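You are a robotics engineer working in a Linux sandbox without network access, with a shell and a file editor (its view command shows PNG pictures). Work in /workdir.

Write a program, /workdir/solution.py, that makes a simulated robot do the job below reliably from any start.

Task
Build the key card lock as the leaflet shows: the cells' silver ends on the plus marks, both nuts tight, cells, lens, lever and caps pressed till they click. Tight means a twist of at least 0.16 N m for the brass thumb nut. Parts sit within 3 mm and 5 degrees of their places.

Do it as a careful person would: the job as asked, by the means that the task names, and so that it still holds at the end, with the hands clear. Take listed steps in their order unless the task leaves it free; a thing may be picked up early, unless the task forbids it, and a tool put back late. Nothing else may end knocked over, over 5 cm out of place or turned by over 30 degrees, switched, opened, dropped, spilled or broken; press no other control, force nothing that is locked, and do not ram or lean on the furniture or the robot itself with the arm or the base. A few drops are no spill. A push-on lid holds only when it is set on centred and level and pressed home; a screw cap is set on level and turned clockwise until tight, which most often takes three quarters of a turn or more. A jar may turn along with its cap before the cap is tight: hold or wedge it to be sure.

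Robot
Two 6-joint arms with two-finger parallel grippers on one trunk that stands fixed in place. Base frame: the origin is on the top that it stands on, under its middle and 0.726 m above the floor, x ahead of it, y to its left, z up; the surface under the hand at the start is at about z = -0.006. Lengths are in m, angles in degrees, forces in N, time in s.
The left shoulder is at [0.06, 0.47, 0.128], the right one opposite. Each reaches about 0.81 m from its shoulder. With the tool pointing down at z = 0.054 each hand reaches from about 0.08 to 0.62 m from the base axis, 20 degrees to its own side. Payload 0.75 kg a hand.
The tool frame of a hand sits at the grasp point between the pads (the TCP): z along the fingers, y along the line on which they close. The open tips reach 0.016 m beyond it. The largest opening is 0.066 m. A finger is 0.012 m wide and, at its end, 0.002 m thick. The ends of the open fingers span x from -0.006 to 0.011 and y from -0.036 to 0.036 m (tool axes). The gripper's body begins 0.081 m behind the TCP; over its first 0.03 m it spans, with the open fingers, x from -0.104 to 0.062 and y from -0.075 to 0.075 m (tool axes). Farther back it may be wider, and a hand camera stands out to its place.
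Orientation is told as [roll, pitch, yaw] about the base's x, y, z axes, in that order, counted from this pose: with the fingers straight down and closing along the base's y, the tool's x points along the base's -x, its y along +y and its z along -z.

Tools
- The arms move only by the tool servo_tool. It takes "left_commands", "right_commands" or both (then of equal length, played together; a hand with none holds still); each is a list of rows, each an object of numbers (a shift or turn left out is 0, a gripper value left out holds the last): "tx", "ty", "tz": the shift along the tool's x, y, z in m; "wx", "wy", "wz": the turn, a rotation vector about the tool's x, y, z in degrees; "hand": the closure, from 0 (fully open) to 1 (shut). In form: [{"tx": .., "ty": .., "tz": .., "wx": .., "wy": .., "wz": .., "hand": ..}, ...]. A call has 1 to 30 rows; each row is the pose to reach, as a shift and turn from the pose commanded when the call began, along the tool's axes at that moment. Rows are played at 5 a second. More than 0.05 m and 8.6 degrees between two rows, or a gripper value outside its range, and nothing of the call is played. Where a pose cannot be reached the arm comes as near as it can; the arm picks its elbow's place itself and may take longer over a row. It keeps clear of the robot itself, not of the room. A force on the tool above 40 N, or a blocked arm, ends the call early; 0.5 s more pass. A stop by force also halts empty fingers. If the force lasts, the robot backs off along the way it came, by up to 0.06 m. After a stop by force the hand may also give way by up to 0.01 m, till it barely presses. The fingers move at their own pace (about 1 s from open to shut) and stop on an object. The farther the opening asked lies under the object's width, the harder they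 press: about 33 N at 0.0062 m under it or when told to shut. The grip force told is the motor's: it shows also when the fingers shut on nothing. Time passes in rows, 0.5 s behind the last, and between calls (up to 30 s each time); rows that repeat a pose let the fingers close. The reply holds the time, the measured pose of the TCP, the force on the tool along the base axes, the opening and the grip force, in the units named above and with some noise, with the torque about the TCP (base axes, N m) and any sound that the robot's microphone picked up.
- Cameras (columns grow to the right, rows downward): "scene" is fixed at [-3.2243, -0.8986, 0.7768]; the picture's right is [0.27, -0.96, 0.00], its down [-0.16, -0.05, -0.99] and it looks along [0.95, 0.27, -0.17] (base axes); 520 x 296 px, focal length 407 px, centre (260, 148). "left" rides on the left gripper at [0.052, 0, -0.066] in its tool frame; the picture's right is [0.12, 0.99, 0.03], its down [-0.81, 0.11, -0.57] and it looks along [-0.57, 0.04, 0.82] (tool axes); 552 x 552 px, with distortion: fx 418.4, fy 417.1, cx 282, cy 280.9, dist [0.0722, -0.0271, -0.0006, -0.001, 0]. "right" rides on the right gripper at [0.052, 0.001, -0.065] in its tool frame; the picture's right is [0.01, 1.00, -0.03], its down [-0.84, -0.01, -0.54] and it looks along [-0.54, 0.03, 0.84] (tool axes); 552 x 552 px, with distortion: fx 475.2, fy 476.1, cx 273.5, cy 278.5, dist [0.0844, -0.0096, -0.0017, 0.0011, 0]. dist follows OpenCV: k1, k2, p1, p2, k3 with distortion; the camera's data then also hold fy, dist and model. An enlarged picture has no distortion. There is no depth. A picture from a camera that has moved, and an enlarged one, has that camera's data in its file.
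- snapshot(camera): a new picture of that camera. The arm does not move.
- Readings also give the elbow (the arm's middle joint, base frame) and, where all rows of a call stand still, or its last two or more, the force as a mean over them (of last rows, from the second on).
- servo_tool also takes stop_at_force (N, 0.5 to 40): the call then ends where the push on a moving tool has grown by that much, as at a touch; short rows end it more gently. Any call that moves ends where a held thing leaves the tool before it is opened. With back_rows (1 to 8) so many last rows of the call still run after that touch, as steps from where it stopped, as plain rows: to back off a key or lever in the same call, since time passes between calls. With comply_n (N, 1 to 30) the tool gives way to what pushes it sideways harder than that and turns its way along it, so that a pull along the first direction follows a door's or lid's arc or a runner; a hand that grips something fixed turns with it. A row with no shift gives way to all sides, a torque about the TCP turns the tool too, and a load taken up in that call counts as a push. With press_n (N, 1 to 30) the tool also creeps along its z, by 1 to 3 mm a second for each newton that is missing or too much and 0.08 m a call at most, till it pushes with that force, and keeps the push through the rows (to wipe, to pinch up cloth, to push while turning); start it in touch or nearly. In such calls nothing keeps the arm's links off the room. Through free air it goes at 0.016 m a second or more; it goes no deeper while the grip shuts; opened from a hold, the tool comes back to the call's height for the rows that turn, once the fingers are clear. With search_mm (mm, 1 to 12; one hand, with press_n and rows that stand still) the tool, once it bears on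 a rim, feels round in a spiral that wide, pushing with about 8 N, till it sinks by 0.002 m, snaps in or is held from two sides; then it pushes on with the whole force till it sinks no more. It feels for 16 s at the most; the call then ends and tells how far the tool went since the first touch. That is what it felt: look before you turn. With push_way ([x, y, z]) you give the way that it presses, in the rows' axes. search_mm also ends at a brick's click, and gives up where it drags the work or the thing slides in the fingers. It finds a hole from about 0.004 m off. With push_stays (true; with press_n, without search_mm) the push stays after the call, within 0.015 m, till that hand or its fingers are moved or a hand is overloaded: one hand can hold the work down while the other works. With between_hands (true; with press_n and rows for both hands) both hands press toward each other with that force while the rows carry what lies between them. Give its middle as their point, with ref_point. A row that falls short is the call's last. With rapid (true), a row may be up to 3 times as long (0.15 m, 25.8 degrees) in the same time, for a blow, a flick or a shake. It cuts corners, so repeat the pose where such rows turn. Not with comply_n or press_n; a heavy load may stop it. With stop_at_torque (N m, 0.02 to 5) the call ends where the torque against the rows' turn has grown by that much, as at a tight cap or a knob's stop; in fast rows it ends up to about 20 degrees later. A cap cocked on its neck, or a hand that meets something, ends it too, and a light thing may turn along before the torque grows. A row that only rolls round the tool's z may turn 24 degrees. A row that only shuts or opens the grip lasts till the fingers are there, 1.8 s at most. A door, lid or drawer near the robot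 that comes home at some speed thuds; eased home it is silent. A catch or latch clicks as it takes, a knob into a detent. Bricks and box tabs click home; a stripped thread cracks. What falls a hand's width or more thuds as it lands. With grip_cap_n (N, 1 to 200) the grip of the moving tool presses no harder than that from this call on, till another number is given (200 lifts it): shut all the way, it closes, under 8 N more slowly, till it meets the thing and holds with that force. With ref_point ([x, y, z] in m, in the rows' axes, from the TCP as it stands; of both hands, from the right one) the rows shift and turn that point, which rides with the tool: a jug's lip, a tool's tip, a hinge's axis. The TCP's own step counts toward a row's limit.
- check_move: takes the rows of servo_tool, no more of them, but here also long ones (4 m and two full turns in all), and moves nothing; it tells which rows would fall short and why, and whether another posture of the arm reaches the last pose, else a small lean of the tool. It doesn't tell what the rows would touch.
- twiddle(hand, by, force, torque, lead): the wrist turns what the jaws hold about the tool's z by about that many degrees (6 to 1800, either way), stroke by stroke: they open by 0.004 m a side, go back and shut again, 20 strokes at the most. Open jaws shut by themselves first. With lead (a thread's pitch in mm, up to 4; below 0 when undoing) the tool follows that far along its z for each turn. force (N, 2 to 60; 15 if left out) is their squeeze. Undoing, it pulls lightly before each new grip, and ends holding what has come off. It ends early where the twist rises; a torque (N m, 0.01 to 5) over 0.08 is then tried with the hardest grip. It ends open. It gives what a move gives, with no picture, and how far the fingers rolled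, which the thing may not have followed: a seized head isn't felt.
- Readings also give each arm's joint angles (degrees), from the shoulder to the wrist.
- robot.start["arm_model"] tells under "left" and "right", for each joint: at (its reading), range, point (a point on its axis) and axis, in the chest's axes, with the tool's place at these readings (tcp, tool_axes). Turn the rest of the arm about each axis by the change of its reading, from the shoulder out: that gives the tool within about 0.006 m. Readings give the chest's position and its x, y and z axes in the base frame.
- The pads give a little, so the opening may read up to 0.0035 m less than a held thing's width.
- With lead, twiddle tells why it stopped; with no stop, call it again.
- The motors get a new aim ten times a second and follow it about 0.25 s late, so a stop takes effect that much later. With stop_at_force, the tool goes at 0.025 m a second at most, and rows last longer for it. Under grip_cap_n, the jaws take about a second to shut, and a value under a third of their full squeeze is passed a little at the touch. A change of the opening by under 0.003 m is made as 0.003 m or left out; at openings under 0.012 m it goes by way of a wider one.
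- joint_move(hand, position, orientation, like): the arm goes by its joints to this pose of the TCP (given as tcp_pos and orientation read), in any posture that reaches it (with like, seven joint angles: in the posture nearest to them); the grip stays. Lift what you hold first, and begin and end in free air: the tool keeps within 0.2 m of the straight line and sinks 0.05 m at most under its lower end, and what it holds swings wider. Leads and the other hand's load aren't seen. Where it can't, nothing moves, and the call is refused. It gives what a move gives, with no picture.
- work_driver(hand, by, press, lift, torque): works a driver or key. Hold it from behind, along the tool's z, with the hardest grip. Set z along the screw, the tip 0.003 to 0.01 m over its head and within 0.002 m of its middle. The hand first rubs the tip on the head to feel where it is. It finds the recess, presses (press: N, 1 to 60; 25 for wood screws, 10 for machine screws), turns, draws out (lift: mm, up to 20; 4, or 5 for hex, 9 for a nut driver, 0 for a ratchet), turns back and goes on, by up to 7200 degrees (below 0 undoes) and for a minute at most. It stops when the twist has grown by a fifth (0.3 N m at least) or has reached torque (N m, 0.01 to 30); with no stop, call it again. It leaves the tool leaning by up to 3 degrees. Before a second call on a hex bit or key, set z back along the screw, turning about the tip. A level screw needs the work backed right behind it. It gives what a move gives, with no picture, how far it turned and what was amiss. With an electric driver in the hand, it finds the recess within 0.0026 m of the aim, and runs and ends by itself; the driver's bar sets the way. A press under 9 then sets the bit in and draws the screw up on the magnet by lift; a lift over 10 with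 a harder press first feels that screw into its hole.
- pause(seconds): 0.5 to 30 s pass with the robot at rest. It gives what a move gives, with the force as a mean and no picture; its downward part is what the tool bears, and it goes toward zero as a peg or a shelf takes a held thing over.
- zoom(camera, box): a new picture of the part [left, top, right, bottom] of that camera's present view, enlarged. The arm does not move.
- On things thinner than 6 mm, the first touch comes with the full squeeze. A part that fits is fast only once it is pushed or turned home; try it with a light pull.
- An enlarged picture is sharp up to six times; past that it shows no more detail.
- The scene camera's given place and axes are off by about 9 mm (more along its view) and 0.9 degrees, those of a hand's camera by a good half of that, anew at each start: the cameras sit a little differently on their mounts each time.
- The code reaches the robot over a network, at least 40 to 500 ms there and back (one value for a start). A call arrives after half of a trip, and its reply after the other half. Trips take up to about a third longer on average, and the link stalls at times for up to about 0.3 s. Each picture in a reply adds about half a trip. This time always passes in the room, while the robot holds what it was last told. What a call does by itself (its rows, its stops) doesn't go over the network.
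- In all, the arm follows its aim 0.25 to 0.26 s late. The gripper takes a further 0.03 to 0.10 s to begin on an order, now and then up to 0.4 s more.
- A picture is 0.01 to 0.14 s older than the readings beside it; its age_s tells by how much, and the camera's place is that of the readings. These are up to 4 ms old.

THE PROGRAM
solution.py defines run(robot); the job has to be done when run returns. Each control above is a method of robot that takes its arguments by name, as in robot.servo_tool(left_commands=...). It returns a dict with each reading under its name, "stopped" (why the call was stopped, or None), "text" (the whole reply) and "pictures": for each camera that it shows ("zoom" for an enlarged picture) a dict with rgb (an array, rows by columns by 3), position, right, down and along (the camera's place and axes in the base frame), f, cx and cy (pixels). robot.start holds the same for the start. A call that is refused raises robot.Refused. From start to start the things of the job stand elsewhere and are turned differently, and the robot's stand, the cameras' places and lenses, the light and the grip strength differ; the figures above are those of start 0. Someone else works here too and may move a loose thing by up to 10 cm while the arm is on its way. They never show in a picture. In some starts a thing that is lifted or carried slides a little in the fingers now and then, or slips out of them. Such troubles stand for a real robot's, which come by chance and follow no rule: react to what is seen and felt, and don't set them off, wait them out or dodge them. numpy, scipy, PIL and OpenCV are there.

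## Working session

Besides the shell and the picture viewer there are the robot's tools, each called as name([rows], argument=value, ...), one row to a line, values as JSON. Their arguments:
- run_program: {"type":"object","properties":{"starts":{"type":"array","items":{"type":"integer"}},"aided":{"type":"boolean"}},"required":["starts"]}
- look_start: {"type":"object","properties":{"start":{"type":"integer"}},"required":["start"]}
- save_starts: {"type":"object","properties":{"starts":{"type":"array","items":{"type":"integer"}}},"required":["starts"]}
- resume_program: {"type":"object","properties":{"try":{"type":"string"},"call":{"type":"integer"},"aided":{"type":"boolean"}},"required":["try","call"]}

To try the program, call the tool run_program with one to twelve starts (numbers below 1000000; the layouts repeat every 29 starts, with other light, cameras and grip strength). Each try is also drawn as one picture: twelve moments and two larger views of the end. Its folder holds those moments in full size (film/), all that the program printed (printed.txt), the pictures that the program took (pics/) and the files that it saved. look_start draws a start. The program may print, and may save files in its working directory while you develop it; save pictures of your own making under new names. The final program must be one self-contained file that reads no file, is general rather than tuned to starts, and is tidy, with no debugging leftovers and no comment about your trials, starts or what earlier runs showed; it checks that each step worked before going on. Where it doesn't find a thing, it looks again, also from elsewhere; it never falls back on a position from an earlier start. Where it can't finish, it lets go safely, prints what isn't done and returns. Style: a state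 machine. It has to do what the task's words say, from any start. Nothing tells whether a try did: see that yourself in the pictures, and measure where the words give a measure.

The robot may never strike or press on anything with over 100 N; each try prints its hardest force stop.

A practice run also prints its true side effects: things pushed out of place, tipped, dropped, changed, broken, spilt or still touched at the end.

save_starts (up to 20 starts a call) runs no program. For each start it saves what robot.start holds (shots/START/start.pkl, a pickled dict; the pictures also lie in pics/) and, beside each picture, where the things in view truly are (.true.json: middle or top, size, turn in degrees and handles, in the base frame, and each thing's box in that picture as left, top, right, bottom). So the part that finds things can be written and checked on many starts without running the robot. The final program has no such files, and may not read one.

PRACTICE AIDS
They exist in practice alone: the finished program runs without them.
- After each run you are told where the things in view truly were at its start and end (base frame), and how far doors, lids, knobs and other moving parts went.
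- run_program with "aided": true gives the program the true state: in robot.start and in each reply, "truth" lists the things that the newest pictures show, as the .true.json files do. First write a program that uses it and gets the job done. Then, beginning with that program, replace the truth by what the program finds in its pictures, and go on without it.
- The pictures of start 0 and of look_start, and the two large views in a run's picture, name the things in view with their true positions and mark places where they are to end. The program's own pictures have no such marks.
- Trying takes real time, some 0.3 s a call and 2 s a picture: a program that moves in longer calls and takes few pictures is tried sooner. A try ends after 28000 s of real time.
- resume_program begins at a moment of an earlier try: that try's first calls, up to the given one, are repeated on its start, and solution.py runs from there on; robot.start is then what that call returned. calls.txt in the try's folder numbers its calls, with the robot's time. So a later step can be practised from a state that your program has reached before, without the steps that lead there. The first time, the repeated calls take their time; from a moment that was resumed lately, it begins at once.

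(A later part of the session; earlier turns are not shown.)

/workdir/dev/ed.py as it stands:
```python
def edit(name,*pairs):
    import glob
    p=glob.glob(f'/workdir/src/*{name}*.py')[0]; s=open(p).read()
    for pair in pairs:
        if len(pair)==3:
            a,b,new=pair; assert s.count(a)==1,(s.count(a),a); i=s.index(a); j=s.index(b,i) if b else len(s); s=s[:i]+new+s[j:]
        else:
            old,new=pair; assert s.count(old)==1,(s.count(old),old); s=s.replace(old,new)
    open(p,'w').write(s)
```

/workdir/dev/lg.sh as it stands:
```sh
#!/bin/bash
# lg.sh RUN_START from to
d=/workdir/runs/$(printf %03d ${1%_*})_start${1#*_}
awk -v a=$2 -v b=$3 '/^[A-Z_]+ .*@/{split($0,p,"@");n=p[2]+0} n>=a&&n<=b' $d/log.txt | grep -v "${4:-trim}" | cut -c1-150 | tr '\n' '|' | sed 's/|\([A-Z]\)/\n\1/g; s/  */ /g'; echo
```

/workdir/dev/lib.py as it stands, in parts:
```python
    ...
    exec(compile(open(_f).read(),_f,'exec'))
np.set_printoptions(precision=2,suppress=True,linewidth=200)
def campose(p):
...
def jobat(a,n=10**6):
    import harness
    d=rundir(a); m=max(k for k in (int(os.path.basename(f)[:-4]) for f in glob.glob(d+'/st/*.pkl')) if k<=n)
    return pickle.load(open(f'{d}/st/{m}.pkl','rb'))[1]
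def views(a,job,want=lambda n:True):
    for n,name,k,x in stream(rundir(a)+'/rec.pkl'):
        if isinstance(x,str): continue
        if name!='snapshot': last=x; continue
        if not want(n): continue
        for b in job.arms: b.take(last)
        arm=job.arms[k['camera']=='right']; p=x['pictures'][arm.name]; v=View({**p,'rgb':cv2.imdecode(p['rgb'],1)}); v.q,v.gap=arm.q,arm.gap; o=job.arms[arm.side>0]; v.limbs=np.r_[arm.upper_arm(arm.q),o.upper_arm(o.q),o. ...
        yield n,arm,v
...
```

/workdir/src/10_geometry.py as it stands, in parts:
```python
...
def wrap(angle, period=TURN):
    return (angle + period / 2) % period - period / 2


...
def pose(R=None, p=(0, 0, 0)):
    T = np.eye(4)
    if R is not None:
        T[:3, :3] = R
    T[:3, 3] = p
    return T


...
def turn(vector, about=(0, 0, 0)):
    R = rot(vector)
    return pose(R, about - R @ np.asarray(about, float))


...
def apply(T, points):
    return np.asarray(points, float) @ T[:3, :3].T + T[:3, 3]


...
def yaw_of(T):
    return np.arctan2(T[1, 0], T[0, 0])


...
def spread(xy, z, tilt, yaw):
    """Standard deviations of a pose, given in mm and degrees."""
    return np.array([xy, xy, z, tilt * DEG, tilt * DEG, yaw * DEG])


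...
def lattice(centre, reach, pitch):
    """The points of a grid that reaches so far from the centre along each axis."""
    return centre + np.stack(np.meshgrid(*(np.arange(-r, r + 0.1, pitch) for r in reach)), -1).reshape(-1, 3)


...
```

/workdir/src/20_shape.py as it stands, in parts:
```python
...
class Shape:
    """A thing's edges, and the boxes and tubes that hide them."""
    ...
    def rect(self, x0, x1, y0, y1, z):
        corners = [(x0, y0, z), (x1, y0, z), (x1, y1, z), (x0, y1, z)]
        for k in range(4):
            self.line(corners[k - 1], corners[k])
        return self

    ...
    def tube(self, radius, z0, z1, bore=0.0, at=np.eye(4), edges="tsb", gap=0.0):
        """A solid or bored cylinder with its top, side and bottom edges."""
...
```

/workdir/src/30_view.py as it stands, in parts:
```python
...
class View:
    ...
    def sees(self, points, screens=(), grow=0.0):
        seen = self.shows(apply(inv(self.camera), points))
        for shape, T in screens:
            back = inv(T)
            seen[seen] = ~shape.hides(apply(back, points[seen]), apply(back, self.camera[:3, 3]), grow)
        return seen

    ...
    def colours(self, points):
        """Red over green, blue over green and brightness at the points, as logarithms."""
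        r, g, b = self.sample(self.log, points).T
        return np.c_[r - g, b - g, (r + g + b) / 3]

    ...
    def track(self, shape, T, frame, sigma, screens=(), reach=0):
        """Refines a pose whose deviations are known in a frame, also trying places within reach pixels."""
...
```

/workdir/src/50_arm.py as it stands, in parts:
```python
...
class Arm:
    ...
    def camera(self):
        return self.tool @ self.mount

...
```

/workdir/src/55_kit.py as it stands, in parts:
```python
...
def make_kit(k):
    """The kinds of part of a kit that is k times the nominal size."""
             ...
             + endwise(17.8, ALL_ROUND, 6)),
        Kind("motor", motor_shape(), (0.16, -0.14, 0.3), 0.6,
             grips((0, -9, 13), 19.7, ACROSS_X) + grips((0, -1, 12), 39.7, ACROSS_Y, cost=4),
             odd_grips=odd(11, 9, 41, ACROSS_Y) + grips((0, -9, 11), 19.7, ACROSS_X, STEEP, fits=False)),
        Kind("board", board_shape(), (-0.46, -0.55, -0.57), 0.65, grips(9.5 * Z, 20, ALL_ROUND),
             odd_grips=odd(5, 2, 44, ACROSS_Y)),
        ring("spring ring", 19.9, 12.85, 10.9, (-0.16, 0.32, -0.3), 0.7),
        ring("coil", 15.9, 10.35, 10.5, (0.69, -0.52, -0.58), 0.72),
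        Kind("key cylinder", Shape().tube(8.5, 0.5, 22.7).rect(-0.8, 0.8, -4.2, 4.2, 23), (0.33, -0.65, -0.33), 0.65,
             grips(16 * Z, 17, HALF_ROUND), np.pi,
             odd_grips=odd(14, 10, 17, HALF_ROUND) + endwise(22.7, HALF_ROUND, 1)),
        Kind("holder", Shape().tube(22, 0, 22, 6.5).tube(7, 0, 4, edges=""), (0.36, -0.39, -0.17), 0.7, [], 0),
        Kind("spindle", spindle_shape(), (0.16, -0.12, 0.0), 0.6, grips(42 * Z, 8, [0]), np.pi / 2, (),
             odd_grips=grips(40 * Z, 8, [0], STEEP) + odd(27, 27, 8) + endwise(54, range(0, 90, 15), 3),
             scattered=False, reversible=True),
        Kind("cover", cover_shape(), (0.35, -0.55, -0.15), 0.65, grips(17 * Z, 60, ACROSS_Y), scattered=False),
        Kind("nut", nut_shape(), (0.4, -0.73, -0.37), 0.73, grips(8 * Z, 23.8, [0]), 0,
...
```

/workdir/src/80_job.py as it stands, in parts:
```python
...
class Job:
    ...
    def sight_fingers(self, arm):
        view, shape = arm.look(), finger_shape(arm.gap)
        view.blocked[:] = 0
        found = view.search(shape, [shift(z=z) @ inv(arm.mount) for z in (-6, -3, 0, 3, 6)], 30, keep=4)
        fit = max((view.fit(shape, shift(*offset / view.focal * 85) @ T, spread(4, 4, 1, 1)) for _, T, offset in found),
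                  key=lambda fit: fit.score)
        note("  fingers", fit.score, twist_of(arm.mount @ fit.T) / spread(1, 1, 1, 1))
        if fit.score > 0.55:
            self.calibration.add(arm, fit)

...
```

```bash
cd /workdir/dev; ./lg.sh 40_135 0 200 "trim\|route\|off\|  #" | cut -c1-150; cat show.py
```

```text
HUNT key cylinder @0 t=0| place [540.61 -265.45 8.93] 0.65| place [488.61 -213.45 12.93] 0.50| hunted 0.34 149.97 [486.99 -207.64 24.81]| hunted 0.50 
CHOOSE key cylinder @12 t=932| plan key cylinder right cost 75 (16,3) gaps 37,37 from [ 476. -187.] to [141. -9.] lean 19
INSPECT key cylinder @12 t=932| seen key cylinder 0.70 [0.03 0.34 -0. -0.17 0.71 0.02]
PICK key cylinder @14 t=964| close 0.60 [-0.38 -1.17 0.08 0.09 0.63 0.02]| glided [0.11 -0.48 0.65]| landed [0.11 -0.48 0.65]| gripped 22.30 22.99 [0.
SET_DOWN key cylinder @21 t=975| held 0.69 22.30 [-0.6 0.02 0.09 -0.15 -0.66 0.77]| down [-0.68 -1.49 1.23 0.41 -0.01 0.03] [-0.5 -2.5 3.7]
CHOOSE key cylinder @29 t=998| plan key cylinder none
HUNT key cylinder @29 t=998| place [144.82 -13.18 4.93] 1.73| place [164.82 2.82 4.93] 1.71| place [20.82 -21.18 84.93] 0.99| place [20.82 -45.18 76.9
CHOOSE key cylinder @55 t=1058| plan key cylinder left cost 44 (13,8) gaps 31,31 from [144. -14.] to [ 90. -220.] lean 50
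INSPECT key cylinder @55 t=1058| seen key cylinder 0.70 [1.47 -0.33 -2. -0.2 -0.43 0. ]
PICK key cylinder @57 t=1071| close 0.76 [-0.15 0.49 0.2 0.03 -0.2 0. ]| glided [0.44 -0.96 -0.16]| landed [0.44 -0.96 -0.16]| gripped 15.70 17.22 [0.
SET_DOWN key cylinder @64 t=1082| held 0.52 15.50 [0.17 0.2 -1.07 0.1 1.26 -0.94]| down [0.55 -0.27 0.27 0.18 0.05 0.43] [-0.3 3.5 0.9]
CHOOSE key cylinder @72 t=1102| plan key cylinder none
HUNT key cylinder @72 t=1102| place [94. -220. 12.93] 2.04| place [118. -216. 4.93] 1.02| place [70. -220. 4.93] 0.98| place [110. -240. 12.93] 0.59| 
CHOOSE key cylinder @92 t=1161| plan key cylinder right cost 0 (0,0) gaps 31,24 from [ 91. -221.] to seat lean 1
INSPECT key cylinder @92 t=1161| seen key cylinder 0.70 [0.64 0.44 -0.76 -0.16 0.03 -0.07]
PICK key cylinder @96 t=1182| close 0.69 [-0.27 -0.13 -0.68 -0.21 -0.01 -0.01]| glided [0.01 0.16 0.06]| landed [0.01 0.16 0.06]| gripped 15.80 17.22 
CARRY key cylinder @103 t=1193| held 0.74 15.80 [-0.33 -0.33 -0.03 -0.62 -0.35 -0.94]| located 0.53 0.73 [-0.1 -0.16 -0.71] [0.02 0.05 0.09]
LINE_UP key cylinder @105 t=1199| held 0.68 15.80 [-0.25 -0.35 -0.17 -0.71 -0.3 -0.82]| located 0.66 0.76 [0.12 0.22 -0.17] [0.02 0.02 0.09]
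PUSH key cylinder @109 t=1206| push 2.00 [0.13 -0.3 5.94] [-0.6 0.16 -0.25] [-0.4 -1.2 0.2] 15.80| push 2.00 [-0.56 -0.16 -0.63] [-0.05 -0.03 0.18] [0
CHECK key cylinder @113 t=1212| located 0.59 0.74 [0.42 -0.25 -0.6 ] [-0.05 0.11 0.13]| measured 0.56 [0.12 -0.07 -0.12 0.13 0.16 -0.65]| located 0.54
CHOOSE key cylinder @118 t=1220| plan spindle right cost 0 (0,0) gaps 22,15 from [ 417. -348.] to seat lean 0
INSPECT spindle @118 t=1220|
"""show.py run_start n n n ... [z=zoom] [c=cols] [crop=u,v,r] [raw=1]; n may be run_start:n"""
from lib import *
opt=dict(a.split('=') for a in sys.argv[1:] if '=' in a); ims=[]; cache={}
for a in [a for a in sys.argv[1:] if '=' not in a]:
    if '_' in a:
        r,s=a.split('_'); d=f'/workdir/runs/{int(r):03d}_start{s}'
        R={n:list(x['pictures'].values())[0]['rgb'] for n,name,k,x in stream(d+'/rec.pkl') if name=='snapshot'}; TR=list(stream(d+'/tracks.pkl')); continue
    n=min(R,key=lambda m:abs(m-int(a)-.1)); z=float(opt.get('z',1)); im=cv2.imdecode(R[n],1)[...,::-1]; im=(255*(im/255)**float(opt.get('g',.8))).astype(np.uint8)
    im=cv2.resize(im,None,fx=z,fy=z,interpolation=cv2.INTER_AREA if z<1 else cv2.INTER_CUBIC); T=[t for t in TR if t[0]==n]
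    T=[max((t for t in T if t[1]==f),key=lambda t:t[2]) for f in dict.fromkeys(t[1] for t in T)]
    for t,col in zip([] if 'raw' in opt else T,[(0,255,0),(255,0,255),(0,255,255),(255,255,0)]):
        for u,w in (t[3].astype(float)+.5)*z: im[int(w),int(u)]=col
    if 'crop' in opt: u,w,r=map(float,opt['crop'].split(',')); im=cv2.getRectSubPix(im,(int(2*r*z),)*2,(round((552-u)*z)+.5,round((552-w)*z)+.5))
    im=np.ascontiguousarray(im[::-1,::-1]); cv2.putText(im,f'{s}:{n} '+' '.join('%.2f'%t[2] for t in T),(3,14),0,.5,(0,255,255),1); ims.append(im)
sheet(ims,min(len(ims),int(opt.get('c',3))))
```

```bash
cd /workdir/dev; python show.py 40_135 96 99 103 116 118 107 z=3 crop=276,300,90 c=3; cat ../src/30_view.py
```

```text
# ---------------------------------------------------------------- pictures

@dataclass
class Fit:
    """A shape's pose in the camera's frame, how sharply the picture fixes it, and the share of edges found."""
    T: np.ndarray
    information: np.ndarray
    score: float
    count: int


class View:
    """One picture of a hand camera, and the fitting of shapes to its edges."""

    DIRECTIONS = 8

    def __init__(self, picture):
        self.rgb = np.asarray(picture["rgb"], np.uint8)
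        self.height, self.width = self.rgb.shape[:2]
        self.focal = np.array([picture["f"], picture.get("fy", picture["f"])])
        self.centre = np.array([picture["cx"], picture["cy"]]) - 0.5
        self.dist = np.array(picture.get("dist", np.zeros(5)), float)
        self.blocked = np.zeros((self.height, self.width), np.uint8)
        self.log = cv2.GaussianBlur(np.log(self.rgb.astype(np.float32) + 25), (0, 0), 0.8)
        gx, gy = (cv2.Scharr(self.log, cv2.CV_32F, *order, scale=1 / 32) for order in ((1, 0), (0, 1)))
        self.tensor = np.dstack([np.einsum("ijk,ijk->ij", a, b) for a, b in ((gx, gx), (gx, gy), (gy, gy))])
        self.faint = max(0.012, 2.0 * float(np.sqrt(np.median(self.tensor[::4, ::4, ::2].sum(2)))))
        self._responses = {}

    def project(self, points):
        x, y = (points[..., k] / np.maximum(points[..., 2], 1.0) for k in (0, 1))
        k1, k2, p1, p2, _ = self.dist
        r2 = np.minimum(x * x + y * y, 1.5)
        gain = 1 + r2 * (k1 + k2 * r2)
        return np.stack([x * gain + 2 * p1 * x * y + p2 * (r2 + 2 * x * x),
                         y * gain + 2 * p2 * x * y + p1 * (r2 + 2 * y * y)], -1) * self.focal + self.centre

    def rays(self, pixels):
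        pixels = np.asarray(pixels, float)
        rays = np.concatenate([(pixels - self.centre) / self.focal, np.ones(pixels.shape[:-1] + (1,))], -1)
        for _ in range(4):
            rays[..., :2] += (pixels - self.project(rays)) / self.focal
        return rays

    def shows(self, points, margin=4):
        """Which points, given in the camera's frame, are in the picture and not behind a finger."""
        u, v = np.moveaxis(self.project(points), -1, 0)
        inside = ((points[..., 2] > 20) & (u > margin) & (v > margin)
                  & (u < self.width - 1 - margin) & (v < self.height - 1 - margin))
        inside[inside] = self.blocked[v[inside].astype(int), u[inside].astype(int)] == 0
        return inside

    def edges(self, shape, T, screens=()):
        """The indices and places of the shape's visible edge points; screens are (shape, pose) pairs in the way."""
        eye = inv(T)[:3, 3]
        points = shape.outline(eye)
        index = np.flatnonzero(self.shows(apply(T, points)))
        index = index[~shape.hides(points[index], eye)]
        for screen, at in screens:
            back = inv(at)
            index = index[~screen.hides(apply(back @ T, points[index]), back[:3, 3], grow=1.0)]
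        return index, points[index]

    def normals(self, T, points, tangents):
        pixels = self.project(apply(T, points))
        along = unit(self.project(apply(T, points + 0.1 * tangents)) - pixels)
        return pixels, np.c_[-along[:, 1], along[:, 0]]

    def peaks(self, pixels, normals, reach):
        """Offsets and strengths of the edges that cross each normal within reach pixels."""
        offsets = np.arange(-reach - 1, reach + 1.1, 0.5 if reach < 6 else 1.0, dtype=np.float32)
        at = (pixels[:, None] + normals[:, None] * offsets[:, None]).astype(np.float32)
        xx, xy, yy = np.moveaxis(cv2.remap(self.tensor, at, None, cv2.INTER_CUBIC), -1, 0)
        nx, ny = normals[:, :1].astype(np.float32), normals[:, 1:].astype(np.float32)
        across = np.maximum(xx * nx * nx + 2 * xy * nx * ny + yy * ny * ny, 1e-12)
        aligned = np.clip(across / np.maximum(xx + yy, 1e-12), 0, 1)[:, 1:-1]
        g = np.sqrt(across)
        before, here, after = g[:, :-2], g[:, 1:-1], g[:, 2:]
        free = cv2.remap(self.blocked, at, None, cv2.INTER_NEAREST)[:, 1:-1] == 0
        peak = (here > before) & (here >= after) & (here > 0.6 * self.faint) & free
        strength = peak * aligned ** 4 * here ** 2 / (here ** 2 + (1.5 * self.faint) ** 2)
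        fine = 0.5 * (before - after) / np.minimum(before - 2 * here + after, -1e-9) * peak
        where = offsets[1:-1] + fine * (offsets[1] - offsets[0])
        best = np.argsort(-strength, 1)[:, :4]
        return np.take_along_axis(where, best, 1), np.take_along_axis(strength, best, 1)

    def jacobian(self, T, points, normals):
        """How a shift and turn of the shape in its own frame moves each edge along its normal."""
        p = apply(T, points)
        n = normals * self.focal / p[:, 2:]
        pull = np.c_[n, -np.sum(n * p[:, :2], 1) / p[:, 2]] @ T[:3, :3]
        return np.c_[pull, np.cross(points, pull)]

    def fit(self, shape, T, sigma, reach=10, screens=(), prior=None):
        """Refines the pose T. It is held to the prior pose with deviations sigma in the shape's own frame."""
        prior = T if prior is None else prior
        stiffness = np.diag(sigma ** -2.0) if sigma.ndim == 1 else np.linalg.inv(sigma)
        for radius in [r for r in (24, 16, 10, 6) if r <= reach] + [4, 3]:
            if radius > 3:
                index, points = self.edges(shape, T, screens)
            if len(index) < 12:
                return Fit(T, np.zeros((6, 6)), 0.0, 0)
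            pixels, normals = self.normals(T, points, shape.tangents[index])
            where, strength = self.peaks(pixels, normals, radius)
            J = self.jacobian(T, points, normals)
            off, move = twist_of(inv(prior) @ T), np.zeros(6)
            for width in np.geomspace(radius / 2, max(radius / 6, 0.7), 5):
                vote = strength * np.exp(-0.5 * ((where - (J @ move)[:, None]) / width) ** 2)
                total = vote.sum(1)
                target = (vote * where).sum(1) / (total + 1e-9)
                weight = total / (total + 0.3) / (1 + width) ** 2
                information = (J.T * weight) @ J
                move = np.linalg.solve(information + stiffness, J.T @ (weight * target) - stiffness @ off)
            T = T @ step(move)
        found = (strength * np.exp(-0.5 * (where - (J @ move)[:, None]) ** 2)).max(1)
        shown, expected = (np.linalg.det((normals.T * w) @ normals + 3 * np.mean(w) * np.eye(2)) for w in (found, 1))
        return Fit(T, information, float(np.sqrt(max(shown, 0) / expected)), len(index))

    def responses(self, cell):
        """Per edge direction, a coarse map of where such edges are, less what is common round about."""
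        if cell not in self._responses:
            xx, xy, yy = np.moveaxis(cv2.resize(self.tensor, None, fx=0.5, fy=0.5, interpolation=cv2.INTER_AREA), -1, 0)
            free = self.blocked[:2 * len(xx):2, :2 * xx.shape[1]:2] == 0
            maps = []
            for a in np.arange(self.DIRECTIONS) * np.pi / self.DIRECTIONS:
                c, s = float(np.cos(a)), float(np.sin(a))
                across = xx * (c * c) + xy * (2 * c * s) + yy * (s * s)
                aligned = np.square(np.square(across / (xx + yy + 1e-12)))
                response = free * np.square(aligned) * across / (across + (2 * self.faint) ** 2)
                k = cell // 2
                response = cv2.GaussianBlur(cv2.dilate(response, np.ones((k, k)))[k // 2::k, k // 2::k], (0, 0), 0.6)
                maps.append(response - 0.7 * cv2.blur(response, (9, 9)))
            self._responses[cell] = np.array(maps)
        return self._responses[cell]

    def matches(self, shape, poses, span, cell, screens=(), most=160):
        """Per pose, a map of how well the shape matches when it is slid over the picture by up to span cells."""
        maps = np.pad(self.responses(cell), ((0, 0), (span, span + 1), (span, span + 1)))
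        windows = np.lib.stride_tricks.sliding_window_view(maps, (2 * span + 1,) * 2, (1, 2))
        for T in poses:
            index, points = self.edges(shape, T, screens)
            if len(index) < 12:
                yield 0 * windows[0, 0, 0]
                continue
            some = np.linspace(0, len(index) - 1, min(most, len(index))).astype(int)
            pixels, normals = self.normals(T, points[some], shape.tangents[index[some]])
            direction = np.round(np.arctan2(normals[:, 1], normals[:, 0]) / np.pi * self.DIRECTIONS).astype(int)
            u, v = ((pixels + 0.5) // cell).astype(int).T
            yield windows[direction % self.DIRECTIONS, v, u].mean(0) * len(index) ** 0.25

    def search(self, shape, poses, reach, cell=4, keep=3, screens=(), most=160):
        """Slides the shape over the picture from each pose; returns the best (score, pose, pixel shift) triples."""
        span, found = int(reach / cell) + 1, []
        for T, score in zip(poses, self.matches(shape, poses, span, cell, screens, most)):
            rows, columns = np.nonzero((score == cv2.dilate(score, np.ones((3, 3)))) & (score != 0))
            for k in np.argsort(-score[rows, columns])[:keep]:
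                found.append((float(score[rows[k], columns[k]]), T, cell * (np.array([columns[k], rows[k]]) - span)))
        return sorted(found, key=first, reverse=True)[:keep]

    def corners(self, free, blur):
        """A map, as coarse as the mask free, of where edges of all directions lie within blur of its cells."""
        energy = self.tensor[..., :1] + self.tensor[..., 2:]
        sharp = cv2.resize(self.tensor * energy / (energy ** 2 + (3 * self.faint) ** 4), free.shape[::-1],
                           interpolation=cv2.INTER_AREA) * free[..., None]
        xx, xy, yy = np.moveaxis(cv2.GaussianBlur(sharp, (0, 0), blur), -1, 0)
        return blur * (xx + yy - np.hypot(xx - yy, 2 * xy))

    def slid(self, T, offset, anchor=(0, 0, 0), normal=Z):
        """The pose T moved in its own plane, so that the anchor point moves by offset pixels."""
        point, normal = apply(T, anchor), T[:3, :3] @ normal
        ray = self.rays(self.project(point) + offset)
        return shift(*(ray * (point @ normal) / (ray @ normal) - point)) @ T

    def swung(self, T, offset):
        """The pose T as it would be with the camera turned so that the picture moves by offset pixels."""
        return turn(np.array([-offset[1], offset[0], 0]) / self.focal[0] / 1.1) @ T

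    # From here on, poses and points are given in the base frame.

    def local(self, screens):
        return [(shape, inv(self.camera) @ T) for shape, T in screens]

    def sees(self, points, screens=(), grow=0.0):
        seen = self.shows(apply(inv(self.camera), points))
        for shape, T in screens:
            back = inv(T)
            seen[seen] = ~shape.hides(apply(back, points[seen]), apply(back, self.camera[:3, 3]), grow)
        return seen

    def pixels(self, points):
        return self.project(apply(inv(self.camera), points))

    def sample(self, image, points):
        """The values at the points of an image that covers the picture."""
        size = np.array(image.shape[1::-1])
        u, v = np.clip((self.pixels(points) + 0.5) * size / (self.width, self.height), 0, size - 1).astype(int).T
        return image[v, u]

    def colours(self, points):
        """Red over green, blue over green and brightness at the points, as logarithms."""
        r, g, b = self.sample(self.log, points).T
        return np.c_[r - g, b - g, (r + g + b) / 3]

    def agreement(self, shape, T):
        """The share of the shape's edges that the picture shows at about this pose."""
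        T = inv(self.camera) @ T
        index, points = self.edges(shape, T)
        if len(index) < 12:
            return 0.0
        where, strength = self.peaks(*self.normals(T, points, shape.tangents[index]), 3)
        return float((strength * np.exp(-0.2 * where ** 2)).max(1).mean())

    def find(self, shape, poses, reach, sigma, screens=(), cell=4, keep=3):
        """Scores and poses, best first, of a shape that lies within reach pixels of one of the poses, at their height."""
        screens, found = self.local(screens), [(0.0, poses[0])]
        for _, T, offset in self.search(shape, inv(self.camera) @ np.array(poses), reach, cell, keep, screens, 45 * cell):
            T = self.slid(T, offset, normal=(self.camera @ T)[2, :3])
            there = self.camera @ T
            fit = self.fit(shape, T, leeway(there, level(there), sigma), 16 if cell > 4 else 2200 / T[2, 3], screens)
            found.append((fit.score, self.camera @ fit.T))
        return sorted(found, key=first, reverse=True)[:keep]

    def track(self, shape, T, frame, sigma, screens=(), reach=0):
        """Refines a pose whose deviations are known in a frame, also trying places within reach pixels."""
        covariance, screens, prior = leeway(T, frame, sigma), self.local(screens), inv(self.camera) @ T
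        starts = [prior]
        if reach:
            depth = apply(prior, shape.middle)[2]
            starts += [shift(*offset / self.focal * depth) @ prior
                       for _, _, offset in self.search(shape, [prior], reach, 4, 2, screens)]
        fit = max((self.fit(shape, start, covariance, 10, screens, prior) for start in starts), key=lambda fit: fit.score)
        return fit.score, self.camera @ fit.T
```

View /workdir/view/a.png

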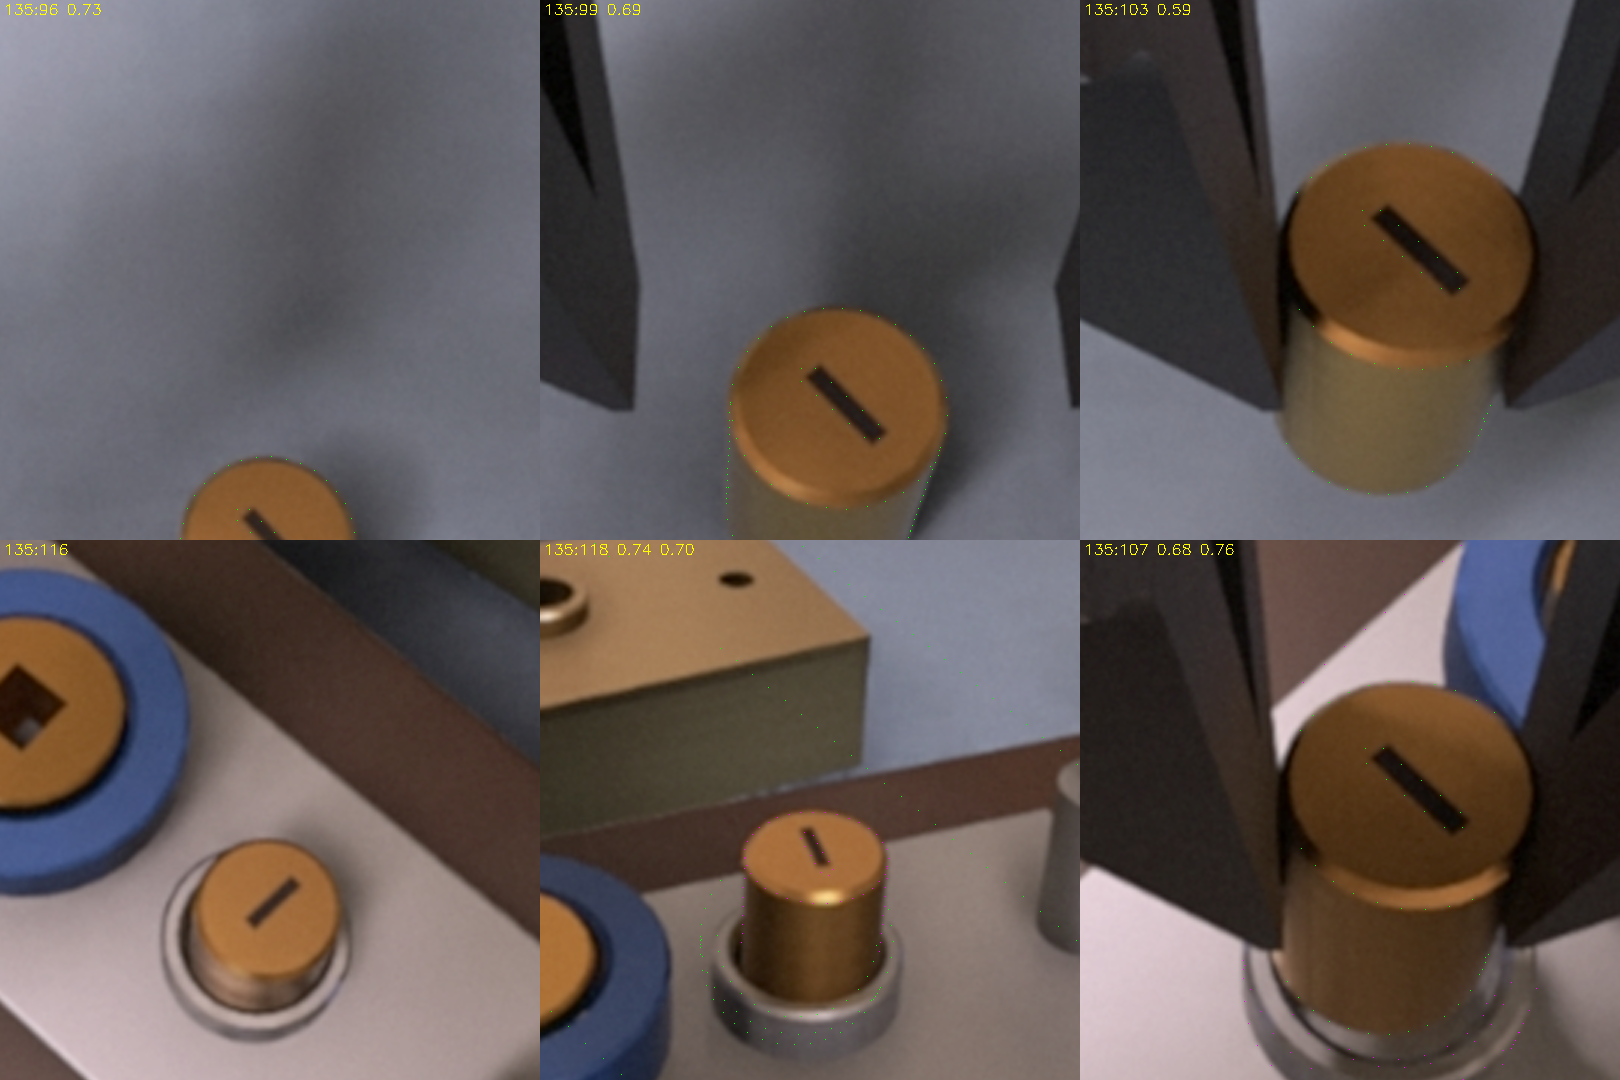

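```bash
cd /workdir/dev; cat ../src/20_shape.py ../src/10_geometry.py ../src/45_parts.py
```

```text
# ---------------------------------------------------------------- shapes

ALONG_X = pose(rot(Y * np.pi / 2))
ALONG_Y = pose(rot(-X * np.pi / 2))


class Shape:
    """A thing's edges, and the boxes and tubes that hide them."""

    def __init__(self, pitch=1.5):
        self.pitch = pitch
        self.points = np.zeros((0, 3))
        self.tangents = np.zeros((0, 3))
        self.radii = np.zeros(0)
        self.boxes = []
        self.tubes = []

    def _add(self, points, tangents, radius=0.0):
        self.points = np.vstack([self.points, points])
        self.tangents = np.vstack([self.tangents, np.broadcast_to(tangents, points.shape)])
        self.radii = np.r_[self.radii, np.broadcast_to(radius, len(points))]
        return self

    def line(self, a, b, radius=0.0):
        """A straight edge; with a radius, one outline of the cylinder round it."""
        a, b = np.array(a, float), np.array(b, float)
        count = max(1, int(norm(b - a) / self.pitch + 0.37))
        return self._add(a + np.outer((np.arange(count) + 0.5) / count, b - a), unit(b - a), radius)

    def rect(self, x0, x1, y0, y1, z):
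        corners = [(x0, y0, z), (x1, y0, z), (x1, y1, z), (x0, y1, z)]
        for k in range(4):
            self.line(corners[k - 1], corners[k])
        return self

    def circle(self, radius, z, at=np.eye(4), gap=0.0):
        count = max(8, int(2 * np.pi * radius / self.pitch))
        a = (np.pi - gap) * (2 * (np.arange(count) + 0.5) / count - 1)
        points = np.c_[radius * np.cos(a), radius * np.sin(a), np.full(count, z)]
        return self._add(apply(at, points), np.c_[-np.sin(a), np.cos(a), 0 * a] @ at[:3, :3].T)

    def box(self, x0, x1, y0, y1, z0, z1, edges="tsb"):
        """A solid box with its top, side and bottom edges."""
        self.boxes.append((np.eye(4), np.array([x0, y0, z0]), np.array([x1, y1, z1])))
        if "t" in edges:
            self.rect(x0, x1, y0, y1, z1)
        if "b" in edges:
            self.rect(x0, x1, y0, y1, z0)
        if "s" in edges:
            for x, y in itertools.product((x0, x1), (y0, y1)):
                self.line((x, y, z0), (x, y, z1))
        return self

    def tube(self, radius, z0, z1, bore=0.0, at=np.eye(4), edges="tsb", gap=0.0):
        """A solid or bored cylinder with its top, side and bottom edges."""
        self.tubes.append((inv(at), radius, bore, z0, z1))
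        if "t" in edges:
            self.circle(radius, z1, at, gap)
        if "b" in edges:
            self.circle(radius, z0, at, gap)
        if "s" in edges:
            for side in (-1, 1):
                self.line(apply(at, (0, 0, z0)), apply(at, (0, 0, z1)), side * radius)
        return self

    def join(self, other, T=np.eye(4), edges=True):
        back = inv(T)
        self.boxes += [(frame @ back, *rest) for frame, *rest in other.boxes]
        self.tubes += [(frame @ back, *rest) for frame, *rest in other.tubes]
        if edges:
            self._add(apply(T, other.points), other.tangents @ T[:3, :3].T, other.radii)
        return self

    def scaled(self, k):
        other = Shape(self.pitch)._add(self.points * k, self.tangents, self.radii * k)
        other.boxes, other.tubes = ([(pose(frame[:3, :3], frame[:3, 3] * k), *(size * k for size in sizes))
                                     for frame, *sizes in solids] for solids in (self.boxes, self.tubes))
        return other

    def outline(self, eye):
        """The edge points as they lie when seen from the eye."""
        toward = eye - self.points
        toward -= self.tangents * np.sum(toward * self.tangents, 1, keepdims=True)
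        cos = np.minimum(np.abs(self.radii) / np.maximum(norm(toward, axis=1), 1e-6), 1)
        toward = unit(toward)
        return (self.points + toward * (np.abs(self.radii) * cos)[:, None]
                + np.cross(self.tangents, toward) * (self.radii * np.sqrt(1 - cos ** 2))[:, None])

    def hides(self, points, eye, grow=-0.15):
        """Which points have one of the solids between them and the eye."""
        hidden = np.zeros(len(points), bool)
        for frame, low, high in self.boxes:
            p = apply(frame, points)
            d = apply(frame, eye) - p + 1e-9
            a, b = (low - grow - p) / d, (high + grow - p) / d
            hidden |= np.maximum(np.minimum(a, b).max(1), 0) < np.minimum(np.maximum(a, b).min(1), 1)
        for frame, radius, bore, z0, z1 in self.tubes:
            p = apply(frame, points)
            d = apply(frame, eye) - p + 1e-9
            a, b = (z0 - grow - p[:, 2]) / d[:, 2], (z1 + grow - p[:, 2]) / d[:, 2]
            t0, t1 = np.maximum(np.minimum(a, b), 0), np.minimum(np.maximum(a, b), 1)
            p, d = p[:, :2], d[:, :2]
            nearest = np.clip(-np.sum(p * d, 1) / np.sum(d * d, 1), t0, t1)
            r0, r1, least = (norm(p + d * t[:, None], axis=1) for t in (t0, t1, nearest))
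            hidden |= (t0 < t1) & (least < radius + grow) & (np.maximum(r0, r1) > bore - grow)
        return hidden

    def distance(self, points):
        """How far each point is from the nearest solid."""
        least = np.full(len(points), 1e4)
        for frame, low, high in self.boxes:
            p = apply(frame, points)
            out = np.maximum(low - p, p - high)
            least = np.minimum(least, norm(np.maximum(out, 0), axis=1) + np.minimum(out.max(1), 0))
        for frame, radius, bore, z0, z1 in self.tubes:
            p = apply(frame, points)
            r = norm(p[:, :2], axis=1)
            out = np.c_[np.maximum(r - radius, bore - r) if bore else r - radius,
                        np.maximum(z0 - p[:, 2], p[:, 2] - z1)]
            least = np.minimum(least, norm(np.maximum(out, 0), axis=1) + np.minimum(out.max(1), 0))
        return least

    def corners(self):
        """The corners of boxes round all solids."""
        spans = self.boxes + [(frame, (-r, -r, z0), (r, r, z1)) for frame, r, _, z0, z1 in self.tubes]
        return np.vstack([apply(inv(frame), list(itertools.product(*zip(low, high)))) for frame, low, high in spans])

    def bounds(self):
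        return self.corners.min(0), self.corners.max(0)

    @property
    def middle(self):
        return self.points.mean(0)

    def core(self):
        """Points spread through the solids."""
        points = np.random.default_rng(0).uniform(*self.bounds, (6000, 3))
        return points[self.distance(points) < -1.5][:150]


# ---------------------------------------------------------------- geometry

DEG, TURN = np.pi / 180, 2 * np.pi
X, Y, Z = np.eye(3)
norm = np.linalg.norm
first, price = operator.itemgetter(0), operator.attrgetter("cost")


def unit(v):
    return v / np.maximum(norm(v, axis=-1, keepdims=True), 1e-12)


def wrap(angle, period=TURN):
    return (angle + period / 2) % period - period / 2


def rot(vector):
    return cv2.Rodrigues(np.asarray(vector, float))[0]


def rotvec(R):
    return Rotation.from_matrix(R[:3, :3]).as_rotvec()


def pose(R=None, p=(0, 0, 0)):
    T = np.eye(4)
    if R is not None:
        T[:3, :3] = R
    T[:3, 3] = p
    return T


def shift(x=0.0, y=0.0, z=0.0):
    return pose(p=(x, y, z))


def turn(vector, about=(0, 0, 0)):
    R = rot(vector)
    return pose(R, about - R @ np.asarray(about, float))


def inv(T):
    return pose(T[:3, :3].T, -T[:3, :3].T @ T[:3, 3])


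def apply(T, points):
    return np.asarray(points, float) @ T[:3, :3].T + T[:3, 3]


def step(twist):
    """The pose given by a shift and a rotation vector."""
    return pose(rot(twist[3:]), twist[:3])


def twist_of(T):
    return np.r_[T[:3, 3], rotvec(T)]


def adjoint(T):
    """Carries a small shift and turn from the frame T into the frame that T is given in."""
    R = T[:3, :3]
    return np.block([[R, np.cross(T[:3, 3], R.T).T], [0 * R, R]])


def yaw_of(T):
    return np.arctan2(T[1, 0], T[0, 0])


def tilt_of(T):
    return np.arccos(np.clip(T[2, 2], -1, 1))


def spread(xy, z, tilt, yaw):
    """Standard deviations of a pose, given in mm and degrees."""
    return np.array([xy, xy, z, tilt * DEG, tilt * DEG, yaw * DEG])


def leeway(T, frame, sigma):
    """The covariance of the pose T in its own frame, from deviations given in another frame."""
    carry = adjoint(inv(T) @ frame)
    return carry @ np.diag(np.square(sigma)) @ carry.T


def attitudes(count):
    """Rotations spread evenly over all there are, and those that lay an axis upright."""
    s = np.arange(count) + 0.5
    a, b, small, large = TURN * s / 2 ** 0.5, TURN * s / 1.533751, np.sqrt(s / count), np.sqrt(1 - s / count)
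    even = Rotation.from_quat(np.c_[small * np.sin(a), small * np.cos(a), large * np.sin(b), large * np.cos(b)])
    return [*even.as_matrix(), *(rot(Z * yaw * DEG) @ rot(face * np.pi / 2)
                                 for yaw in range(0, 360, 10) for face in (0 * X, X, -X, Y, -Y, 2 * X))]


def lattice(centre, reach, pitch):
    """The points of a grid that reaches so far from the centre along each axis."""
    return centre + np.stack(np.meshgrid(*(np.arange(-r, r + 0.1, pitch) for r in reach)), -1).reshape(-1, 3)


def level(T):
    """The frame with the base's axes at the place of T."""
    return shift(*T[:3, 3])


def cap_shape(radius, bore, top):
    s = Shape().tube(radius, 0.4, top - 1.5, bore + 0.5).tube(radius - 1.5, 5.8, top, edges="t")
    return s.circle(radius, 5.8).circle(bore + 0.5, 0).circle(bore, 5.8)


def nut_shape():
    return Shape().tube(11.8, 5, 14).tube(7, 0.4, 5).circle(3.15, 14).circle(3.15, 0.4)


def ring_shape(radius, bore, top):
    s = Shape().tube(radius, 0.4, top, bore + 1).tube(radius - 1, 1, 10, bore, edges="")
    return s.circle(bore + 1, 11).circle(bore, 10).circle(bore, 1)


def cell_shape():
    s = Shape().tube(6.95, -25.1, 23.9, at=ALONG_X).circle(6.95, 11, ALONG_X)
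    return s.tube(2.4, 23.9, 25.2, at=ALONG_X, edges="ts")


def hub_shape():
    s = Shape().tube(12.4, 0.5, 17.8).box(-24.1, -12.1, -2.6, 2.6, 0.2, 5.4)
    return s.rect(-4.3, 4.3, -4.3, 4.3, 18).rect(-4.3, 4.3, -4.3, 4.3, 0.3)


def motor_shape():
    s = Shape().box(-9.85, 9.85, -20.9, -1.4, 0.3, 18.8).box(-10, 10, -1.4, 20.9, 0.3, 4.9)
    return s.tube(7, -1.4, 18.8, at=shift(z=11.6) @ ALONG_Y)


def board_shape():
    s = Shape().tube(10, 1.6, 13.5).tube(8.5, 1.6, 15, edges="t").box(-25, 25, -22, 22, 0, 1.6, "tb")
    for k in (-1, 1):
        s.circle(2.45, 1.6, shift(19 * k, 17)).rect(17 * k, 23 * k, -20, -14, 2.1)
        for y in (-8, -3, 2, 7):
            s.rect(19.9 * k, 22.1 * k, y - 1.6, y + 1.6, 1.7)
    return s


def spindle_shape():
    return Shape().box(-4, 4, -4, 4, 1, 53).box(-3, 3, -3, 3, 0, 54, "t")


def cover_shape():
    s = Shape(3.0).box(-176.5, 176.5, -30, 30, 0, 29.5)
    s.pitch = 1.2
    for k in (-1, 1):
        s.circle(3.3, 29.5, shift(k * STUD_X)).circle(2.35, 30, shift(-40.4, 8 * k))
    for at, radius, bore in ((shift(BOARD_X), 15.4, 11.7), (shift(KEY_X), 8.5, 6.2)):
        s.tube(radius, 29.5, 34, at=at, edges="b").tube(radius + 0.45, 33.4, 34.45, at=at, edges="t")
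        s.circle(bore, 34.45, at)
    return s.circle(6.2, 29.5, shift(HUB_X))


def lever_shape():
    s = Shape(2.0).tube(13.9, 0.5, 33.5).tube(10.8, 33.5, 38, edges="ts").tube(9.8, 33.5, 39, edges="t")
    for x in (-3.3, 3.3):
        s.tube(6.4, -111, -13, at=shift(x, 0, 25.45) @ ALONG_Y, edges="s")
        s.tube(6.4, 4, 28, at=shift(x, -108.8), edges="s")
    s.box(-3.3, 3.3, -111, -13, 19.1, 31.8, "").box(-3.3, 3.3, -115.2, -102.4, 4, 28, "")
    return s.rect(-4.75, 4.75, -4.75, 4.75, 0)


def leaflet_shape():
    """The leaning leaflet with its panels' borders; its frame lies on the middle of its foot."""
    face = Shape(6.0).box(-207, 207, -3, 300, -4, 0, "").rect(-203, 203, 0, 296, 0)
    for y in (8, 92, 176, 260):
        face.line((-194, y, 0), (194, y, 0))
    for x, y0, y1 in ((-97, 8, 260), (0, 92, 260), (97, 92, 260), (49, 8, 92)):
        face.line((x, y0, 0), (x, y1, 0))
    for y, depth in ((110, 160), (200, 90), (260, 40)):
        face.box(-203, 203, 0, y, -depth, -4, "")
    return Shape().join(face, turn(X * 60 * DEG))


def stand_shape():
    """The robot's own feet and camera pole, in the base frame."""
    s = Shape().tube(52, -15, 72, edges="").tube(26, 0, 700, at=turn(-Y * 7 * DEG), edges="")
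    for y in (-470, 470):
        s.tube(92, -15, 14, at=shift(60, y), edges="").tube(72, 0, 95, at=shift(60, y), edges="")
        s.box(-150, 60, y - 75, y + 75, -15, 70, "")
    return s


def walls_shape():
    """The walls behind the table and to its left, in the lock's frame."""
    return Shape().box(-1200, 1200, 452, 900, -200, 900, "").box(-1200, -770, -900, 900, -200, 900, "")
```

```bash
cd /workdir/dev; cat > t_tmp2.py <<'EOF'
from ed import edit
edit('20_shape',('''    """A thing's edges, and the boxes and tubes that hide them."""

    def __init__(self, pitch=1.5):
        self.pitch = pitch
''','''    """A thing's edges, the boxes and tubes that hide them, and the height of a dark slot across its axis, if any."""

    def __init__(self, pitch=1.5, slot=0.0):
        self.pitch, self.slot = pitch, slot
'''),('Shape(self.pitch)._add','Shape(self.pitch, self.slot * k)._add'))
edit('30_view',('''        fit = max((self.fit(shape, start, covariance, 10, screens, prior) for start in starts), key=lambda fit: fit.score)
        return fit.score, self.camera @ fit.T
''','''        fit = max((self.fit(shape, start, covariance, 10, screens, prior) for start in starts), key=rating)
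        return fit.score, self.along_slot(self.camera @ fit.T, shape.slot) if shape.slot else self.camera @ fit.T

    def along_slot(self, T, height):
        """The pose T turned so that its y axis runs along the dark slot at this height, if that is plain to see."""
        face = lattice(height * Z, (6, 6, 0), 0.125)
        bright = self.colours(apply(T, face))[:, 2].reshape(97, 97)
        depth = cv2.morphologyEx(bright, cv2.MORPH_BLACKHAT, np.ones((25, 25))).ravel() * (norm(face[:, :2], axis=1) < 6)
        dark = face[depth >= 0.5 * depth.max()]
        if len(dark) < 100 or not self.sees(apply(T, dark)).all():
            return T
        (narrow, long), axes = np.linalg.eigh(np.cov(dark[:, :2].T))
        angle = wrap(np.arctan2(axes[1, 0], axes[0, 0]), np.pi)
        return T @ turn(Z * angle) if narrow < 0.5 and 3.5 < long < 8 else T
'''))
edit('10_geometry',('first, price = operator.itemgetter(0), operator.attrgetter("cost")','first, price, rating = operator.itemgetter(0), operator.attrgetter("cost"), operator.attrgetter("score")'))
edit('80_job',('''for _, T, offset in found),
                  key=lambda fit: fit.score)''','''
                   for _, T, offset in found), key=rating)'''))
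edit('55_kit',('Shape().tube(8.5, 0.5, 22.7).rect(-0.8, 0.8, -4.2, 4.2, 23)','key_cylinder_shape()'))
edit('45_parts',('def spindle_shape','''def key_cylinder_shape():
    return Shape(slot=23).tube(8.5, 0.5, 22.7).rect(-0.8, 0.8, -4.2, 4.2, 23)


def spindle_shape'''))
import glob
for f in glob.glob('../src/*.py'):
    s=open(f).read(); import re; open(f,'w').write(re.sub(r' +\n','\n',s))
EOF
python t_tmp2.py; sed -i 's/^np.set_printoptions/Shape.slot=0\nnp.set_printoptions/' lib.py; cat > t_tmp.py <<'EOF'
from lib import *
for a in ['39_%d'%s for s in range(129,137)]+['40_135']:
    job=jobat(a); k=job.scene.scale; S=make_kit(k)['key cylinder'].shape; out=[]
    for n,arm,v in views(a,job,lambda n:n>150 or a[0]=='4'):
        for it in v.truth or []:
            if it['name']=='key cylinder' and it['tilt']<4:
                p=np.array(it['centre'])*1e3; far=norm(p-v.camera[:3,3])
                if far>215 or not v.sees(p[None]+10*Z)[0]: continue
                T=pose(rot(Z*it['yaw']*DEG),p-11.5*Z); T0=T@turn(Z*20*DEG)
                sc,R=v.track(S,T0,T0,spread(3,2,1,2),(),30); out.append(f'{far:.0f}:{wrap(yaw_of(inv(T)@R)/DEG,180):.1f}'+'?'*(sc<.4))
    print(a,*out)
EOF
python t_tmp.py
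```

```text
39_129 212:-0.1 149:-1.8 115:-0.3 95:20.0 104:0.3 102:-0.4 176:-0.7 176:1.3 164:-0.3 148:-0.6 184:0.8 186:-0.9 203:89.8? 202:20.0? 176:19.9 179:20.0? 153:20.1 179:-27.6? 210:20.0? 198:20.0? 174:20.0 152:20.0? 213:19.9 145:19.9?
39_130 145:0.9 112:1.0 90:1.0 90:0.7 90:20.0 176:0.5 174:0.1 163:20.0 155:20.0? 190:-0.3 197:0.4 204:19.9? 203:20.0? 182:20.1? 172:19.9? 123:20.1? 205:20.0 181:19.9? 172:19.9 156:19.9 132:20.0 115:20.0? 196:20.0? 189:20.0?
39_131 146:-1.2 114:-0.8 92:-0.7 96:-1.2 96:-0.7 178:-1.1 180:-0.3? 211:-2.1 160:-0.9 202:0.1
39_132 151:-0.5 116:0.6 94:-0.6 94:0.2 93:-0.1 179:0.5 182:0.1 159:20.0 152:19.9? 193:1.0 203:-0.7 199:20.0? 201:20.0? 187:20.0? 178:20.1? 143:19.9? 127:20.0? 166:20.0? 206:20.0? 189:20.0? 169:20.1 150:20.0? 135:20.2 121:20.0? 197:20.0? 195:20.0? 140:20.0?
39_133 145:0.8 115:0.0 93:-0.3 90:-0.2 89:-0.9? 177:-0.6 175:1.3 165:20.0? 156:20.0? 189:0.7 195:0.4 195:20.0? 191:20.0? 185:20.0? 174:20.0? 149:20.1? 136:20.0? 208:20.1? 185:20.0? 156:20.0? 139:20.0 124:19.9? 197:20.0? 189:20.0?
39_134 209:-0.6 156:0.1 154:20.2? 148:19.9? 200:0.2 158:0.2 170:-0.6? 159:19.8? 167:-0.4 158:0.5 167:-0.2 145:-0.6 120:-0.1 102:-0.5 103:-2.5 103:-1.7 178:-1.1 177:0.3 174:19.9? 164:19.9? 188:0.1 196:20.0? 187:20.0? 176:-24.1? 135:20.0? 179:20.0? 209:19.9? 185:20.0? 165:19.9? 148:20.1? 130:19.9? 197:20.0? 190:19.9? 179:20.0? 164:20.0?
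39_135 157:-0.3 124:1.3 103:-0.8
39_136 210:-0.4 178:-0.7 153:-0.5 155:0.8 124:-0.1 101:-0.4 101:-1.3 100:-1.2 177:-0.5 177:-0.3 162:20.0 193:-0.9 202:0.6 207:81.9? 200:20.1 183:20.1 175:20.0? 148:19.9? 137:20.1? 206:19.9 184:19.9? 168:20.1 152:19.9? 133:20.0 119:20.3? 197:20.0? 192:20.0? 176:20.0? 168:20.0?
40_135 105:-0.3 162:-0.5 163:-0.9 160:0.4 211:-1.7 154:-0.8 123:-0.5 103:0.1 101:0.9 101:0.5 177:-0.2 179:-1.0
```

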